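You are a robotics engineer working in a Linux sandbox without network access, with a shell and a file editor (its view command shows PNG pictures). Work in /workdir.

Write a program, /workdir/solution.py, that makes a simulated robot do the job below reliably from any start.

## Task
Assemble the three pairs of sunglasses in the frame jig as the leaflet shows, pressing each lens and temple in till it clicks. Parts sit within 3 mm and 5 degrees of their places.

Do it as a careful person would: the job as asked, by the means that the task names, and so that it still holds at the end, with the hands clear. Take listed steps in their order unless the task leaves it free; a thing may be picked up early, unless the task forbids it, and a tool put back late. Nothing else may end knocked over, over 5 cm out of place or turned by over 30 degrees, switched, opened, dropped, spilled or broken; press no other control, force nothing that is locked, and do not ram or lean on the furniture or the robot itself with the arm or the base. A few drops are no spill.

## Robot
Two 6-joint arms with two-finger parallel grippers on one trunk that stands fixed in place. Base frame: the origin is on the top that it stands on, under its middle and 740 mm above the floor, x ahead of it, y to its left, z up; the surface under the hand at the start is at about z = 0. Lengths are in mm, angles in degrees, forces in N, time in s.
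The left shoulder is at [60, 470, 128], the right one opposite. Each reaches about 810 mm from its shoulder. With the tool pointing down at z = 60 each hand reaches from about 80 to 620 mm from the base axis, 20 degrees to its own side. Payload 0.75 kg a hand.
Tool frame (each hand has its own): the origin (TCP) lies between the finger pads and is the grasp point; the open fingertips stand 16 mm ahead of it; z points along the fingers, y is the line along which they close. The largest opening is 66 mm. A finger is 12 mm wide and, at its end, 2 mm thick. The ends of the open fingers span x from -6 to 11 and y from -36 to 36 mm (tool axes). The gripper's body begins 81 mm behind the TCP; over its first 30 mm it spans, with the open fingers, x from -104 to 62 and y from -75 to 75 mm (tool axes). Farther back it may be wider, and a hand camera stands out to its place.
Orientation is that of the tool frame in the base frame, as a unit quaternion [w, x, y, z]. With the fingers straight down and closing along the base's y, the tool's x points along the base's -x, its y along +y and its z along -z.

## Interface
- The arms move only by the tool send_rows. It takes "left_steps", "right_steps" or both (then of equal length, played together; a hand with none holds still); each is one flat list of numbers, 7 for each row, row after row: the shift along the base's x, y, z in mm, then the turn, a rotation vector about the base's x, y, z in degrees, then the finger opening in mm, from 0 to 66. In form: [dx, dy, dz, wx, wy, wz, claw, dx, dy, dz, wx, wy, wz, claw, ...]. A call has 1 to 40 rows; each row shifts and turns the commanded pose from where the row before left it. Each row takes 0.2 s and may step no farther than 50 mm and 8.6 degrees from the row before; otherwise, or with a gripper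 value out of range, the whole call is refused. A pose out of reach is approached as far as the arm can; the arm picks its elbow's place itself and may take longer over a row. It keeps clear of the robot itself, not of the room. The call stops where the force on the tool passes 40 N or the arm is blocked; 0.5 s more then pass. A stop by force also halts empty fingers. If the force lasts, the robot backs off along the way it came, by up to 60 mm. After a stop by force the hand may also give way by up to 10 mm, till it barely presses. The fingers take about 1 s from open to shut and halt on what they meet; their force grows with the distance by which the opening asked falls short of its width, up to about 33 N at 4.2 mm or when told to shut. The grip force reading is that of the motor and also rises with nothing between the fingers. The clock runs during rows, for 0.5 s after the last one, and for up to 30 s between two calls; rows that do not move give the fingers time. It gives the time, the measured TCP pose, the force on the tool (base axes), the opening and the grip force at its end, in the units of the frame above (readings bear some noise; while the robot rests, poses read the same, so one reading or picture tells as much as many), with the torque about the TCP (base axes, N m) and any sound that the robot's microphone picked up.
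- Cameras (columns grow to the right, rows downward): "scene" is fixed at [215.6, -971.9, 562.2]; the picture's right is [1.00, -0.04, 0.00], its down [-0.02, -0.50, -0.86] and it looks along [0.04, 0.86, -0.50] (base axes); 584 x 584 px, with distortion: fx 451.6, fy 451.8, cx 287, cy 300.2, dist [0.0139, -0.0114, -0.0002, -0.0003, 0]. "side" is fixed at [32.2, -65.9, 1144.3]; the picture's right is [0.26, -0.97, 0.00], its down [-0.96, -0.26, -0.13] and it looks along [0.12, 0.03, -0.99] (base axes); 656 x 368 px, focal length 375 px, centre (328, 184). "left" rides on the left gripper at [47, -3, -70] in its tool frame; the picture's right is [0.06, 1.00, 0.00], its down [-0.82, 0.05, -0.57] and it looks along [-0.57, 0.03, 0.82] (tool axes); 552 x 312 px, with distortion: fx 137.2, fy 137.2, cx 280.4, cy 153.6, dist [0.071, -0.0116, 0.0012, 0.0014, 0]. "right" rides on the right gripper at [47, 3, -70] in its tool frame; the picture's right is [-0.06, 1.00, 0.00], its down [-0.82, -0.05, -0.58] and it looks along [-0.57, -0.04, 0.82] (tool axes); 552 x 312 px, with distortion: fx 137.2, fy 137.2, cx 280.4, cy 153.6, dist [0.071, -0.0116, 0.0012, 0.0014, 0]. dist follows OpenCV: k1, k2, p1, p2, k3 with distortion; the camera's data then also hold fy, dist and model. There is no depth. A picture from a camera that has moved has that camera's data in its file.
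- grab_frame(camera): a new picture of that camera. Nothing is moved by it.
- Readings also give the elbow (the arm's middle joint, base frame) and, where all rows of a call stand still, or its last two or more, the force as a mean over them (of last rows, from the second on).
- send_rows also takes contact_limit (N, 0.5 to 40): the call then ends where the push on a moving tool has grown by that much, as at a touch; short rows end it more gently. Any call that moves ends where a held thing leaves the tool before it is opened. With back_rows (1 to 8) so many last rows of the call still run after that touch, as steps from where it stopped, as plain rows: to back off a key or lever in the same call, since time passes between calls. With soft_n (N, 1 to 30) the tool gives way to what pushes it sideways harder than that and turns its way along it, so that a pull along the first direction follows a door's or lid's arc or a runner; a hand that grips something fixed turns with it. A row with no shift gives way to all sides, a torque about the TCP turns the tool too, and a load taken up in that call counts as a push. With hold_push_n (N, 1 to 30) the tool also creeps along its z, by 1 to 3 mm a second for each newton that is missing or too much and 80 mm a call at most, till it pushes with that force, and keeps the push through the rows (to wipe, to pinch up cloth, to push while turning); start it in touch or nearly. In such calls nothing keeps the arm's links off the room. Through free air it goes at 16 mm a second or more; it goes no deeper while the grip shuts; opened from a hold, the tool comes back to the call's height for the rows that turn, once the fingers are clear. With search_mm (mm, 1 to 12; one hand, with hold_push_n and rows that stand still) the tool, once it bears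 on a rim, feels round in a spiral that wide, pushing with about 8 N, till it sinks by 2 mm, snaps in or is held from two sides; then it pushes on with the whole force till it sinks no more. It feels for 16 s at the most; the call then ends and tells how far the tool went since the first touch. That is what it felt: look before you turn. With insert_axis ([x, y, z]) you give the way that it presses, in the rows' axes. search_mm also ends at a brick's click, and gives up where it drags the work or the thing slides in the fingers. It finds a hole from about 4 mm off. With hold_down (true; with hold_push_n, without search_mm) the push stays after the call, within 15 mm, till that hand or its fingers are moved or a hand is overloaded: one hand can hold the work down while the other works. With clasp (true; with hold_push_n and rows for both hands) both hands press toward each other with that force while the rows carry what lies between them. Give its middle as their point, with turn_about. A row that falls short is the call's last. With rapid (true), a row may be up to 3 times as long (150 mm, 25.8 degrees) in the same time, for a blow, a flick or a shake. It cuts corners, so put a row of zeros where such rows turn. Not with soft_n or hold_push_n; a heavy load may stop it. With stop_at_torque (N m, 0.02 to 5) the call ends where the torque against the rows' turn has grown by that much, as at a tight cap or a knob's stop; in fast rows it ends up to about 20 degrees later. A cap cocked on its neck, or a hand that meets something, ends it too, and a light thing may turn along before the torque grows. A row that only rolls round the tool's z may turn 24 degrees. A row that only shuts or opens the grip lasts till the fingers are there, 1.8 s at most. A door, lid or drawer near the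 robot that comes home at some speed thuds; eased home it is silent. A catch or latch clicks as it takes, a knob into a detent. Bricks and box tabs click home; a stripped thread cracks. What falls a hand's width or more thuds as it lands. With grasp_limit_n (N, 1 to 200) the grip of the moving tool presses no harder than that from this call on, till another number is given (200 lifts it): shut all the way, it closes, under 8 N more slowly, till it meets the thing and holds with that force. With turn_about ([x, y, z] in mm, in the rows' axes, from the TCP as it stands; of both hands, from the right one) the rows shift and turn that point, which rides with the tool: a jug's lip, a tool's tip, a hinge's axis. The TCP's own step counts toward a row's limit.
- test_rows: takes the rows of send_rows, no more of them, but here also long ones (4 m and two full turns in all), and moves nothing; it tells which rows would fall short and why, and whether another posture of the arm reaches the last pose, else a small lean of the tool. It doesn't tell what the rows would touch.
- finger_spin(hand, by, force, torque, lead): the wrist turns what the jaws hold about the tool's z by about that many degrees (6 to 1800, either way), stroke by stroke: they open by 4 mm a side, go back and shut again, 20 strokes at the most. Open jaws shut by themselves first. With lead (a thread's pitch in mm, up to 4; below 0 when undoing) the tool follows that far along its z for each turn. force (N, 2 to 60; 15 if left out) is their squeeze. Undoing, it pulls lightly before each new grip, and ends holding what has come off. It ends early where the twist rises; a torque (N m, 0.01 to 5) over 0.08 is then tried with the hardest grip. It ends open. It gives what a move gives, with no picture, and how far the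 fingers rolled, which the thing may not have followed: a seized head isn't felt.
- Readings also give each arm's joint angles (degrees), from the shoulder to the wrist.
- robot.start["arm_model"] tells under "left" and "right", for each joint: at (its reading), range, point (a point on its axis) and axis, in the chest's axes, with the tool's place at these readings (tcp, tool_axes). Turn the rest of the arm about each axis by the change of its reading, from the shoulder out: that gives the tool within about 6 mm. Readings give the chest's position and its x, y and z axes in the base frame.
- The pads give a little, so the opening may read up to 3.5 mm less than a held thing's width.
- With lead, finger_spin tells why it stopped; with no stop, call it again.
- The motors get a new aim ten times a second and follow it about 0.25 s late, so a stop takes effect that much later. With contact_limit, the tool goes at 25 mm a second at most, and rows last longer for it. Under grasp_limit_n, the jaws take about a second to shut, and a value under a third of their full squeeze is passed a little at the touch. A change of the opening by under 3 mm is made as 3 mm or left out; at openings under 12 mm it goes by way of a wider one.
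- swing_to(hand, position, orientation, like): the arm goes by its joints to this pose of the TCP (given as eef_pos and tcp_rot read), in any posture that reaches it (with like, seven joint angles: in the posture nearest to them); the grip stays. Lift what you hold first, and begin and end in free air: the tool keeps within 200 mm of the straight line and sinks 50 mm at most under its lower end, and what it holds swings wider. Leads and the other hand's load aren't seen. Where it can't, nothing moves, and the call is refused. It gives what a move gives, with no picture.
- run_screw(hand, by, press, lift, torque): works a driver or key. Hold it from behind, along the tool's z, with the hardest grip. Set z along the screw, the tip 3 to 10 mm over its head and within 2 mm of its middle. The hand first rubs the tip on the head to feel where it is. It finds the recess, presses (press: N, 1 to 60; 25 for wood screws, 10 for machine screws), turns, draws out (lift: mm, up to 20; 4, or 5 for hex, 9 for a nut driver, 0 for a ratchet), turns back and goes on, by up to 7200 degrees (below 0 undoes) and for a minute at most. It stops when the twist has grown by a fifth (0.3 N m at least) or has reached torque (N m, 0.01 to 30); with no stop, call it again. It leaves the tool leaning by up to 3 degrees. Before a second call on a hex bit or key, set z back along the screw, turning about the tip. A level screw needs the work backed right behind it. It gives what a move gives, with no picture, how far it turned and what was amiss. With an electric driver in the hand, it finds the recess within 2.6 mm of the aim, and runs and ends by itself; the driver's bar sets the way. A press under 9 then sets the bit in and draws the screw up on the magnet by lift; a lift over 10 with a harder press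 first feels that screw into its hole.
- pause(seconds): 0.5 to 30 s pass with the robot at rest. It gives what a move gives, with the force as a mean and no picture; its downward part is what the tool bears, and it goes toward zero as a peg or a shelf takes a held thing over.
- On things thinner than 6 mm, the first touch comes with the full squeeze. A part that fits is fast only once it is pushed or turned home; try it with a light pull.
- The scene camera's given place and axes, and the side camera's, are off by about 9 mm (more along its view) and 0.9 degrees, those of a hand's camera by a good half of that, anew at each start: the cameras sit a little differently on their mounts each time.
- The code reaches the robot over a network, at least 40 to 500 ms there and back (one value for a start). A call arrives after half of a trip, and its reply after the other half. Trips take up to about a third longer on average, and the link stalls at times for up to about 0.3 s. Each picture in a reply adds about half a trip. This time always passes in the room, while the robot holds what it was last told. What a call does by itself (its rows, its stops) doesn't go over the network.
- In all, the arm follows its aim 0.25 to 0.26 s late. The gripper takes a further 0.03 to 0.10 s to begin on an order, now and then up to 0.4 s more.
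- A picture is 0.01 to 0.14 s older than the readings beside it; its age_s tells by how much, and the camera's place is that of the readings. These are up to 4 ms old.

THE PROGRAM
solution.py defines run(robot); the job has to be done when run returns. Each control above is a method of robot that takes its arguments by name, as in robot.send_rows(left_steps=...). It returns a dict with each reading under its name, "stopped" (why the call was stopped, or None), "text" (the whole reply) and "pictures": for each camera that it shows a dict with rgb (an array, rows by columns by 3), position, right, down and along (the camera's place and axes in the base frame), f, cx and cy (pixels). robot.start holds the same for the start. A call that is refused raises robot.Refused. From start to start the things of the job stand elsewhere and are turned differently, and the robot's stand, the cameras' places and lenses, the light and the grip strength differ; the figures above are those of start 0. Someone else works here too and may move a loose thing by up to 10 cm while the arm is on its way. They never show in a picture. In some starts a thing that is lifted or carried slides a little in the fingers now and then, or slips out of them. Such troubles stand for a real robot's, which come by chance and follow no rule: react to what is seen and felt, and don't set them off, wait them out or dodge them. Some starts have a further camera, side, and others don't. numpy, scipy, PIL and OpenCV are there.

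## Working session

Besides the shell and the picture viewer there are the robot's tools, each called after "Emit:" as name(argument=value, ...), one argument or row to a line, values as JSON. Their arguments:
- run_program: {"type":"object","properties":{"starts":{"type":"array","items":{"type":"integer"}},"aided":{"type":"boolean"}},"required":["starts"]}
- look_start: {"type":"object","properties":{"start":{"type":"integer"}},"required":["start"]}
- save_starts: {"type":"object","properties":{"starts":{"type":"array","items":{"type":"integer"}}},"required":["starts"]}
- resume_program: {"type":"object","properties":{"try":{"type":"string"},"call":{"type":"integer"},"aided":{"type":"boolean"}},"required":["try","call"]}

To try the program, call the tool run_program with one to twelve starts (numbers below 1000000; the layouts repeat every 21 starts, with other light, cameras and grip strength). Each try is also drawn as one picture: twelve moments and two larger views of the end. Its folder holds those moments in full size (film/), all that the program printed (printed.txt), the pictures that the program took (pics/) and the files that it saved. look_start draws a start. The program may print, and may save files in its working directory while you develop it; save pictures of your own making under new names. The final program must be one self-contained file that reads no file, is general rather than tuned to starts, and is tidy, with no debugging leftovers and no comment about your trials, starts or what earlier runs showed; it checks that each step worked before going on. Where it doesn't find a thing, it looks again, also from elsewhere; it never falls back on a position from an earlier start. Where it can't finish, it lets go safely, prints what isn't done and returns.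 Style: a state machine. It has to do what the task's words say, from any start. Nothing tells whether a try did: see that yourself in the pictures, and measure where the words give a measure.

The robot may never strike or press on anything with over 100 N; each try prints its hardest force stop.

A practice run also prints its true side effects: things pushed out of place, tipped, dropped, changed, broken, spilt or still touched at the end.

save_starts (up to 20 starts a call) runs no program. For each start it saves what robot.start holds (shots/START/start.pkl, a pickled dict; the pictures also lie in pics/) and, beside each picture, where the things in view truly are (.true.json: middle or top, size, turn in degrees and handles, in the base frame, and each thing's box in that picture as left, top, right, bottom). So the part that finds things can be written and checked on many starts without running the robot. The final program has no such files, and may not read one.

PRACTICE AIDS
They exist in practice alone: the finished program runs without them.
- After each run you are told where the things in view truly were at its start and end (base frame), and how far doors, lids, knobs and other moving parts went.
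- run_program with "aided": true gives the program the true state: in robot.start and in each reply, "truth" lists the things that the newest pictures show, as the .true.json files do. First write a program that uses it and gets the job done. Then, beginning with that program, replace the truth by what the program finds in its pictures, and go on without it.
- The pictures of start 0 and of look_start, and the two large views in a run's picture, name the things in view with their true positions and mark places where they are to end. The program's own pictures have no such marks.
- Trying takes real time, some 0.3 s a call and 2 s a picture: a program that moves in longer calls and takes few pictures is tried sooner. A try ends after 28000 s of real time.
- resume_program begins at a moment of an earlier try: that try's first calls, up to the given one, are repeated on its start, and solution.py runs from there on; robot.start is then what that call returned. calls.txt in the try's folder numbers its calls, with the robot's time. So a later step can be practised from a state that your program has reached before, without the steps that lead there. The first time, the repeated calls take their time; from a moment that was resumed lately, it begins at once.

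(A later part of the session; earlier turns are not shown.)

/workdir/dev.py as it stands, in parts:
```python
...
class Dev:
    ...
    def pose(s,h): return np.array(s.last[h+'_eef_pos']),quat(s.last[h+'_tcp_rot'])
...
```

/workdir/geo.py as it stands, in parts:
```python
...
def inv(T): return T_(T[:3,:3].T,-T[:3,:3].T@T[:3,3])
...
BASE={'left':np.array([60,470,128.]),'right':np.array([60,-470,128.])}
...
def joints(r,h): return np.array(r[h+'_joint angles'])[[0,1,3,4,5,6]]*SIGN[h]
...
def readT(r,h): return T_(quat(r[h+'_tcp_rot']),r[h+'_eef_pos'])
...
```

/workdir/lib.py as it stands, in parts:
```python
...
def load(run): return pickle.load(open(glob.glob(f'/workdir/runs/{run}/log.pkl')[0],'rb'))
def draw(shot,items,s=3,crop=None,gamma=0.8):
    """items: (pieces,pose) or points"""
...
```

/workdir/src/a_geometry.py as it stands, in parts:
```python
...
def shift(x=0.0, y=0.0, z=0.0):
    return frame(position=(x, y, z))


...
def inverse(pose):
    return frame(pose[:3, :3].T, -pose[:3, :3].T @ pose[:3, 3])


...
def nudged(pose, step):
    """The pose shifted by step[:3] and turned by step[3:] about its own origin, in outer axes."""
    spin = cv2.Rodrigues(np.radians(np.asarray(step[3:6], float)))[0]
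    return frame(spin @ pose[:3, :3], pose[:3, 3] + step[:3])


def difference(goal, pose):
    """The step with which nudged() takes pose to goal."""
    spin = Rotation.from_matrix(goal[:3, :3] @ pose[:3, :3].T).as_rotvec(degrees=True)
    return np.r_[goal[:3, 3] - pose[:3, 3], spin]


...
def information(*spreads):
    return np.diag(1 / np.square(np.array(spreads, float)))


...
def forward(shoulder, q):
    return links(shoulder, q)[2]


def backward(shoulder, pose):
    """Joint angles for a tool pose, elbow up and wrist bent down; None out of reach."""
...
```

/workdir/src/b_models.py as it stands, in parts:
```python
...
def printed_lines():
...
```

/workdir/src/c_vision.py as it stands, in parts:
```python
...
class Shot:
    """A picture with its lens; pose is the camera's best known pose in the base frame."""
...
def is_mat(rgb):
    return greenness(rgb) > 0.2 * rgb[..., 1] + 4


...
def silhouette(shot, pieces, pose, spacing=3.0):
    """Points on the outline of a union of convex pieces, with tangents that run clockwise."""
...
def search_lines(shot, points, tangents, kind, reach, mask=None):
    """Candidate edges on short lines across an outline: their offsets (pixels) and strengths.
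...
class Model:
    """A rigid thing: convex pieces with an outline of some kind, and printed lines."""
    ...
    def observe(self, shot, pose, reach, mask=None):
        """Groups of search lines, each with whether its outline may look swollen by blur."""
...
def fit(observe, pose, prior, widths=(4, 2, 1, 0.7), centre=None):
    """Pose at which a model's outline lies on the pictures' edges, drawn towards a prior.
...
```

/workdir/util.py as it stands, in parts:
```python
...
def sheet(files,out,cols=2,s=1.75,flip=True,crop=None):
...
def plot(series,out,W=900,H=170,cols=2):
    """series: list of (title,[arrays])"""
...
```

View /workdir/v/a.png

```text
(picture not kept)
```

```bash
cd /workdir
cat > t2.py << 'EOF'
from lib import *
from geo import BASE,readT,joints
D=pickle.load(open('views.pkl','rb'))
JIG=Model([JIG_PLATE],'pale',printed_lines(),6.0)
out={}
for run in ('005_start5','005_start20'):
  for h in('left','right'):
    S=[d for d in D if d['run']==run and d['e']['cam']==h]
    X=np.array([difference(inverse(readT(d['e']['r'],h))@Shot(d['e']['pic']).pose,np.eye(4)) for d in S]); X0=nudged(np.eye(4),np.median(X,0))
    print(run,h,'X0',np.median(X,0),X.std(0))
    V=[]; prev=None
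    for d in S:
        s=Shot(d['e']['pic']); q=backward(BASE[h],s.pose@inverse(X0)); qr=joints(d['e']['r'],h)
        dirn=np.zeros(6) if prev is None else np.sign(qr-prev); prev=qr
        if qr[4]<8 or q is None or not 0.75<d['c']<2: continue
        s.pose=shift(0,0,12)@d['T']
        dark=cv2.morphologyEx(((s.rgb.max(2)<70)&~is_mat(s.rgb)).astype(np.uint8),cv2.MORPH_OPEN,np.ones((3,3))); s.free&=1-cv2.dilate(dark,np.ones((5,5)))
        f=fit(lambda T,r:JIG.observe(s,T,r),np.eye(4),information(15,15,15,5,5,5),(3,2,1,.7,.7))
        if f.score>0.7: V.append((q,inverse(s.pose)@f.pose,f.certainty*4,dirn,s,d['e']['r'][h+'_grip_width']))
    for useb in (0,1):
        def res(x,raw=False):
            J=shift(355+x[0],20+x[1])@rz(x[2]); o=[]
            for q,M,I,dirn,s,_ in V:
                cam=forward(BASE[h],q+x[3:9]+useb*dirn*x[16:22])@nudged(X0,x[9:15])
                M2=M.copy(); M2[:3,3]*=1+x[15]/100
                e=difference(inverse(J)@cam@M2,np.eye(4))
                if raw: o.append(difference(inverse(J)@cam,inverse(M2)))
                else: o.append(np.linalg.cholesky(np.linalg.inv(np.linalg.inv(I)+np.diag([.1,.1,.1,.02,.02,.02])**2)).T@e)
            return np.array(o) if raw else np.r_[np.ravel(o),x*0.1]
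        r=least_squares(res,np.zeros(22),loss='soft_l1'); x=r.x
        print(len(V),'chi',np.sqrt(np.mean(res(x)**2)).round(2),'med',np.median(abs(res(x,True)),0),'jig',x[:3],'off',x[3:9],'cam',x[9:15],'scale',x[15].round(2),x[16:]*useb)
        if not useb: out[run,h]=(nudged(X0,x[9:15]),[(v[4],v[5]) for v in V],x,X0)
pickle.dump(out,open('cal.pkl','wb'))
EOF
python3 t2.py
```

```text
005_start5 left X0 [ 46.71  -3.2  -69.85 -28.02 -26.47  83.59] [0.28 0.44 0.26 0.06 0.06 0.06]
38 chi 1.48 med [0.29 0.53 0.34 0.12 0.09 0.03] jig [ 0.98 -1.63  0.06] off [ 0.67 -0.04 -0.18 -1.77  0.82 -1.38] cam [ 3.84 -3.39  6.94 -0.09  0.21  1.06] scale 0.31 [0. 0. 0. 0. 0. 0.]
38 chi 1.45 med [0.31 0.49 0.33 0.12 0.09 0.03] jig [ 0.96 -1.63  0.07] off [ 0.67 -0.04 -0.18 -1.78  0.82 -1.37] cam [ 3.84 -3.38  7.07 -0.09  0.22  1.05] scale 0.29 [ 0.   -0.   -0.   -0.01 -0.01  0.01]
005_start5 right X0 [ 47.35   3.58 -69.76 -26.8  -28.53  90.18] [0.34 0.23 0.31 0.05 0.05 0.05]
27 chi 1.53 med [0.58 0.42 0.44 0.08 0.08 0.08] jig [1.71 2.78 0.46] off [ 0.14  0.14 -0.26  0.66 -0.9   0.21] cam [ 0.7  -0.4   7.47 -0.51  0.12  0.59] scale 0.08 [0. 0. 0. 0. 0. 0.]
27 chi 1.5 med [0.52 0.43 0.42 0.08 0.08 0.08] jig [1.84 3.02 0.47] off [ 0.14  0.14 -0.28  0.66 -0.89  0.25] cam [ 0.65 -0.33  7.43 -0.5   0.12  0.55] scale 0.12 [-0.   -0.   -0.    0.01 -0.01  0.  ]
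005_start20 left X0 [ 48.03  -2.49 -70.   -28.06 -26.36  83.66] [0.28 0.52 0.44 0.08 0.08 0.07]
33 chi 5.93 med [0.45 0.63 0.42 0.18 0.18 0.04] jig [-0.68  0.93  0.2 ] off [ 0.37 -0.    0.13  0.01  0.75  0.14] cam [ 2.12  1.36  2.7  -0.21 -0.38 -1.08] scale 0.4 [0. 0. 0. 0. 0. 0.]
33 chi 5.48 med [0.49 0.71 0.47 0.12 0.15 0.03] jig [-0.61  0.83  0.23] off [0.33 0.01 0.12 0.06 0.74 0.12] cam [ 2.16  1.37  2.44 -0.19 -0.35 -1.12] scale 0.5 [-0.02 -0.   -0.02 -0.01  0.04 -0.01]
005_start20 right X0 [ 46.91   1.9  -69.62 -26.91 -28.44  90.26] [0.58 0.38 0.36 0.07 0.07 0.06]
31 chi 1.93 med [0.49 0.47 0.85 0.12 0.13 0.04] jig [1.76 2.69 0.61] off [ 0.89  0.12 -0.2  -0.82 -1.18  1.43] cam [ 1.3   3.45  2.66 -0.34 -0.35 -1.23] scale 0.23 [0. 0. 0. 0. 0. 0.]
31 chi 1.91 med [0.53 0.48 0.85 0.12 0.13 0.04] jig [1.81 2.76 0.6 ] off [ 0.89  0.13 -0.2  -0.82 -1.18  1.42] cam [ 1.29  3.44  2.52 -0.35 -0.36 -1.22] scale 0.25 [-0.   -0.    0.01  0.01  0.02 -0.01]
```

```bash
cd /workdir; ls; ls runs; wc -l src/*.py *.py
```

```text
__pycache__
al_005_start20.pkl
al_005_start5.pkl
cal.pkl
dev.py
geo.py
jig3.py
jigmap.pkl
jigmap.py
jigmap2.py
kin1.py
lib.py
pics
runs
shots
solution.py
src
start0
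t1.py
t2.py
util.py
v
views.pkl
002_start1
004_start1
005_start20
005_start5
006_start20
006_start5
  116 src/a_geometry.py
   22 src/b_models.py
  177 src/c_vision.py
   30 dev.py
   58 geo.py
   44 jig3.py
   72 jigmap.py
   48 jigmap2.py
   40 kin1.py
   22 lib.py
   21 solution.py
   20 t1.py
   33 t2.py
   47 util.py
  750 total
```

```bash
cd /workdir; cat src/a_geometry.py src/b_models.py src/c_vision.py
```

```text
import itertools

import cv2
import numpy as np
from scipy.optimize import least_squares
from scipy.spatial import cKDTree
from scipy.spatial.transform import Rotation


# ---------------------------------------------------------------- poses (mm, degrees)

def frame(rotation=np.eye(3), position=(0, 0, 0)):
    pose = np.eye(4)
    pose[:3, :3], pose[:3, 3] = rotation, position
    return pose


def shift(x=0.0, y=0.0, z=0.0):
    return frame(position=(x, y, z))


def turn(axis, angle):
    c, s = np.cos(np.radians(angle)), np.sin(np.radians(angle))
    j, k = (axis + 1) % 3, (axis + 2) % 3
    pose = np.eye(4)
    pose[j, j], pose[j, k], pose[k, j], pose[k, k] = c, -s, s, c
    return pose


def rx(angle):
    return turn(0, angle)


def ry(angle):
    return turn(1, angle)


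def rz(angle):
    return turn(2, angle)


def inverse(pose):
    return frame(pose[:3, :3].T, -pose[:3, :3].T @ pose[:3, 3])


def carry(pose, points):
    return np.asarray(points, float) @ pose[:3, :3].T + pose[:3, 3]


def nudged(pose, step):
    """The pose shifted by step[:3] and turned by step[3:] about its own origin, in outer axes."""
    spin = cv2.Rodrigues(np.radians(np.asarray(step[3:6], float)))[0]
    return frame(spin @ pose[:3, :3], pose[:3, 3] + step[:3])


def difference(goal, pose):
    """The step with which nudged() takes pose to goal."""
    spin = Rotation.from_matrix(goal[:3, :3] @ pose[:3, :3].T).as_rotvec(degrees=True)
    return np.r_[goal[:3, 3] - pose[:3, 3], spin]


def heading(vector):
    return np.degrees(np.arctan2(vector[1], vector[0]))


def norm(vectors):
    return np.linalg.norm(vectors, axis=-1)


def unit(vectors):
    return vectors / np.maximum(norm(vectors)[..., None], 1e-9)


def box(xs, ys, zs):
    return np.array(list(itertools.product(xs, ys, zs)), float)


def information(*spreads):
    return np.diag(1 / np.square(np.array(spreads, float)))


# ---------------------------------------------------------------- arm kinematics

UPPER_ARM, ELBOW_OFFSET, FOREARM, HAND = 300.0, 60.0, 300.0, 199.8
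JOINT_LOW = np.array([-170, -98, 14, -165, 12, -168.0])
JOINT_HIGH = np.array([170, 66, 170, 165, 121, 168.0])
DOWN = ry(180)
FLANGE = ry(90)


def links(shoulder, q):
    """Frames at the elbow, the wrist and the tool."""
    elbow = frame(position=shoulder) @ rz(q[0]) @ ry(q[1]) @ shift(ELBOW_OFFSET, 0, UPPER_ARM)
    wrist = elbow @ ry(q[2] - 90) @ shift(FOREARM) @ rx(q[3]) @ ry(q[4]) @ rx(q[5])
    return elbow, wrist, wrist @ shift(HAND) @ FLANGE


def forward(shoulder, q):
    return links(shoulder, q)[2]


def backward(shoulder, pose):
    """Joint angles for a tool pose, elbow up and wrist bent down; None out of reach."""
    wrist = pose[:3, 3] - HAND * pose[:3, 2] - shoulder
    upper, span = np.hypot(UPPER_ARM, ELBOW_OFFSET), norm(wrist)
    if not 20 < span < upper + FOREARM:
        return None
    crank = np.degrees(np.arctan2(ELBOW_OFFSET, UPPER_ARM))
    at_shoulder = np.degrees(np.arccos((upper**2 + span**2 - FOREARM**2) / (2 * upper * span)))
    at_elbow = np.degrees(np.arccos((upper**2 + FOREARM**2 - span**2) / (2 * upper * FOREARM)))
    q1 = heading(wrist)
    q2 = heading([wrist[2], norm(wrist[:2])]) - at_shoulder - crank
    q3 = 180 - at_elbow + crank
    m = (rz(q1) @ ry(q2 + q3 - 90))[:3, :3].T @ pose[:3, :3] @ FLANGE[:3, :3].T
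    q5 = np.degrees(np.arccos(np.clip(m[0, 0], -1, 1)))
    return np.array([q1, q2, q3, heading([-m[2, 0], m[1, 0]]), q5, heading([m[0, 2], m[0, 1]])])
# ---------------------------------------------------------------- shapes of the things

def oval(harmonics, angles):
    """Points of a closed curve given by the Fourier terms of its radius."""
    radius = harmonics[0] + sum(c * np.cos(k * angles) + s * np.sin(k * angles)
                                for k, (c, s) in enumerate(harmonics[1:], 1))
    return np.c_[radius * np.cos(angles), radius * np.sin(angles)]


JIG_TOP, STATION_PITCH = 12.0, 80.0
PRINTED_EYE = (27.67, (0, 0.72), (-2.32, -0.37), (-1.57, 0.01), (-0.89, 0.01), (0.47, -0.12), (0.28, 0.08), (0.1, 0))
JIG_PLATE = box((-125.3, 122.7), (-97, 97), (0, JIG_TOP))


def printed_lines():
    angles = np.linspace(0, 2 * np.pi, 44, endpoint=False)
    ring, ahead = oval(PRINTED_EYE, angles), oval(PRINTED_EYE, angles + 0.01)
    points, tangents = [], []
    for station, side in itertools.product((-1, 0, 1), (-1, 1)):
        points.append(np.c_[(ring + [station * STATION_PITCH, 34.5]) * [1, side], np.full(len(ring), JIG_TOP)])
        tangents.append(np.c_[unit(ahead - ring) * [1, side], np.zeros(len(ring))])
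    return np.concatenate(points), np.concatenate(tangents)
# ---------------------------------------------------------------- pictures

class Shot:
    """A picture with its lens; pose is the camera's best known pose in the base frame."""

    def __init__(self, picture):
        self.rgb = np.asarray(picture["rgb"], np.float32)
        self.focal = np.array([picture["f"], picture.get("fy", picture["f"])])
        self.centre = np.array([picture["cx"], picture["cy"]])
        self.distortion = np.array(picture.get("dist", np.zeros(5)), float)
        u, _, v = np.linalg.svd(np.array([picture[k] for k in ("right", "down", "along")]).T)
        self.pose = frame(u @ v, picture["position"])
        self.free = np.zeros(self.rgb.shape[:2], np.uint8)
        self.free[2:-2, 2:-2] = 1

    def flat(self, points):
        """Points on the ideal picture plane at distance 1."""
        local = (points - self.pose[:3, 3]) @ self.pose[:3, :3]
        return local[..., :2] / np.maximum(local[..., 2:], 1.0)

    def bend(self, flat):
        k1, k2, p1, p2, k3 = self.distortion
        x, y = np.clip(flat[..., 0], -30, 30), np.clip(flat[..., 1], -30, 30)
        r2 = np.minimum(x * x + y * y, 5.0)
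        gain = 1 + r2 * (k1 + r2 * (k2 + r2 * k3))
        bent = np.stack([x * gain + 2 * p1 * x * y + p2 * (r2 + 2 * x * x),
                         y * gain + 2 * p2 * x * y + p1 * (r2 + 2 * y * y)], -1)
        return bent * self.focal + self.centre

    def pixels(self, points):
        return self.bend(self.flat(points))

    def sample(self, pixels, image=None):
        """Values at a two-dimensional array of pixels."""
        image = self.rgb if image is None else image
        return cv2.remap(image, pixels.astype(np.float32), None, cv2.INTER_LINEAR)

    def sees(self, pixels, mask=None):
        mask = self.free if mask is None else mask
        column = np.clip(np.rint(pixels[..., 0]), 0, mask.shape[1] - 1).astype(int)
        row = np.clip(np.rint(pixels[..., 1]), 0, mask.shape[0] - 1).astype(int)
        return mask[row, column] > 0

    def cover(self, pieces, pose, margin=0):
        """Mask of the pixels that convex pieces cover."""
        mask = np.zeros_like(self.free)
        steps = np.linspace(0, 1, 4, endpoint=False)[:, None]
        for piece in pieces:
            flat = np.clip(self.flat(carry(pose, piece)), -30, 30).astype(np.float32)
            hull = cv2.convexHull(flat)[:, 0]
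            rim = hull[:, None] + steps * (np.roll(hull, -1, 0) - hull)[:, None]
            cv2.fillPoly(mask, [np.rint(self.bend(rim.reshape(-1, 2))).astype(np.int32)], 1)
        return cv2.dilate(mask, np.ones((2 * margin + 1,) * 2, np.uint8))


def greenness(rgb):
    return rgb[..., 1] - 0.65 * rgb[..., 0] - 0.35 * rgb[..., 2]


def is_mat(rgb):
    return greenness(rgb) > 0.2 * rgb[..., 1] + 4


# ---------------------------------------------------------------- fitting models to pictures

def silhouette(shot, pieces, pose, spacing=3.0):
    """Points on the outline of a union of convex pieces, with tangents that run clockwise."""
    corners = carry(pose, np.concatenate(pieces))
    flat = (np.clip(shot.flat(corners), -4, 4) * shot.focal).astype(np.float32)
    low = flat.min(0) - 3
    canvas = np.zeros(np.ceil(2 * (flat.max(0) + 3 - low))[::-1].astype(int), np.uint8)
    starts, ends, first = [], [], 0
    for piece in pieces:
        hull = first + cv2.convexHull(flat[first:first + len(piece)], returnPoints=False)[:, 0]
        cv2.fillConvexPoly(canvas, np.rint(32 * (flat[hull] - low)).astype(np.int32), 1, shift=4)
        starts.append(hull)
        ends.append(np.roll(hull, -1))
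        first += len(piece)
    starts, ends = np.concatenate(starts), np.concatenate(ends)
    marks = np.cumsum(norm(flat[ends] - flat[starts])) / spacing
    places = np.arange(0.5, marks[-1])
    edge = np.searchsorted(marks, places)
    share = ((marks[edge] - places) / np.diff(marks, prepend=0)[edge])[:, None]
    a, b = starts[edge], ends[edge]
    along = unit(flat[b] - flat[a])
    beside = share * flat[a] + (1 - share) * flat[b] + 1.3 * along[:, ::-1] * [1, -1]
    column, row = np.rint(2 * (beside - low)).astype(int).T
    keep = (canvas[row, column] == 0) & (np.abs(flat[np.c_[a, b]]).max((1, 2)) < 3.9 * shot.focal[0])
    return (share * corners[a] + (1 - share) * corners[b])[keep], unit(corners[b] - corners[a])[keep]


def search_lines(shot, points, tangents, kind, reach, mask=None):
    """Candidate edges on short lines across an outline: their offsets (pixels) and strengths.

    Kinds: a "dark" thing on any ground, a "pale" thing on the mat, a thin printed "line".
    """
    pixels = shot.pixels(points)
    slopes = np.stack([shot.pixels(points + 0.1 * axis) - pixels for axis in np.eye(3)], -1) * 10
    along = unit(np.einsum("nij,nj->ni", slopes, tangents))
    across = along[:, ::-1] * [1, -1]
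    keep = shot.sees(pixels + 2 * across, mask) & shot.sees(pixels - 2 * across, mask)
    points, pixels, slopes, along, across = (a[keep] for a in (points, pixels, slopes, along, across))
    if len(points) == 0:
        return None
    offsets = np.arange(-reach - 3, reach + 3.1, 0.5)
    lines = pixels[:, None] + offsets[:, None] * across[:, None]
    colours = sum(shot.sample(lines + side * along[:, None]) for side in (-1, 0, 1)) / 3
    colours = cv2.GaussianBlur(colours, (7, 1), 1.0)
    level = colours[..., 1]
    if kind == "line":
        flanks = np.minimum(level[:, :-8], level[:, 8:])
        signal = (level[:, :-8] + level[:, 8:] - 2 * level[:, 4:-4]) / (flanks + 20) / 0.06
        signal = signal * (flanks > level[:, 4:-4]) * ~is_mat(colours[:, 4:-4])
    else:
        green, on_mat = greenness(colours), is_mat(colours[:, 8:])
        signal = (green[:, 5:-3] - green[:, 3:-5]) / (0.12 * np.maximum(green[:, 8:], 0) + 1.5) * on_mat
        if kind == "dark":
            signal += (level[:, 5:-3] - level[:, 3:-5]) / (0.1 * level[:, 8:] + 3) * ~on_mat
    before, middle, after = signal[:, :-2], signal[:, 1:-1], signal[:, 2:]
    peak = (middle > before) & (middle >= after) & (middle > 0.4) & shot.sees(lines[:, 5:-5], mask)
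    fine = 0.25 * (after - before) / np.maximum(2 * middle - before - after, 1e-6)
    strength = np.where(peak, middle**2 / (middle**2 + 1), 0)
    return points, np.einsum("ni,nij->nj", across, slopes), offsets[5:-5] + peak * fine, strength


class Model:
    """A rigid thing: convex pieces with an outline of some kind, and printed lines."""

    def __init__(self, pieces, kind="dark", lines=None, spacing=3.0):
        self.pieces, self.kind, self.lines, self.spacing = pieces, kind, lines, spacing

    def observe(self, shot, pose, reach, mask=None):
        """Groups of search lines, each with whether its outline may look swollen by blur."""
        outline = silhouette(shot, self.pieces, pose, self.spacing)
        groups = [(search_lines(shot, *outline, self.kind, reach, mask), 1.0)]
        if self.lines is not None:
            points, tangents = carry(pose, self.lines[0]), self.lines[1] @ pose[:3, :3].T
            groups.append((search_lines(shot, points, tangents, "line", reach, mask), 0.0))
        return [(*group, swells) for group, swells in groups if group is not None]


class Fit:
    def __init__(self, pose, score=0.0, count=0, certainty=np.zeros((6, 6))):
        self.pose, self.score, self.count, self.certainty = pose, score, count, certainty


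def fit(observe, pose, prior, widths=(4, 2, 1, 0.7), centre=None):
    """Pose at which a model's outline lies on the pictures' edges, drawn towards a prior.

    observe(pose, reach) gives the groups of search lines; widths (pixels) go from coarse to fine.
    The score is the share of the outline that found an edge.
    """
    centre = pose if centre is None else centre
    result = Fit(pose)
    for width in widths:
        groups = observe(pose, np.ceil(2.2 * width + 0.4))
        if sum(len(group[0]) for group in groups) < 8:
            return Fit(pose)
        points, slopes, offsets, strength = (np.concatenate([g[k] for g in groups]) for k in range(4))
        swelling = np.concatenate([np.tile(g[4] * row, (len(g[0]), 1))
                                   for g, row in zip(groups, np.eye(len(groups)))])
        jacobian = np.c_[slopes, np.radians(np.cross(points - pose[:3, 3], slopes)), swelling]
        pull = np.eye(jacobian.shape[1]) * 30
        pull[:6, :6] = prior
        goal = np.r_[difference(centre, pose), np.zeros(len(groups))]
        step = np.zeros(len(goal))
        for _ in range(5):
            near = strength * np.exp(-0.5 * ((offsets - (jacobian @ step)[:, None]) / width) ** 2)
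            total = near.sum(1)
            target = (near * offsets).sum(1) / (total + 1e-9)
            found = total / (total + 0.15)
            weighted = jacobian.T * (found / width**2)
            normal = weighted @ jacobian
            step = np.linalg.solve(normal + pull, weighted @ target + pull @ goal)
        pose = nudged(pose, step)
        result = Fit(pose, float(np.minimum(found / 0.8, 1).mean()), len(points), normal[:6, :6])
    return result
```

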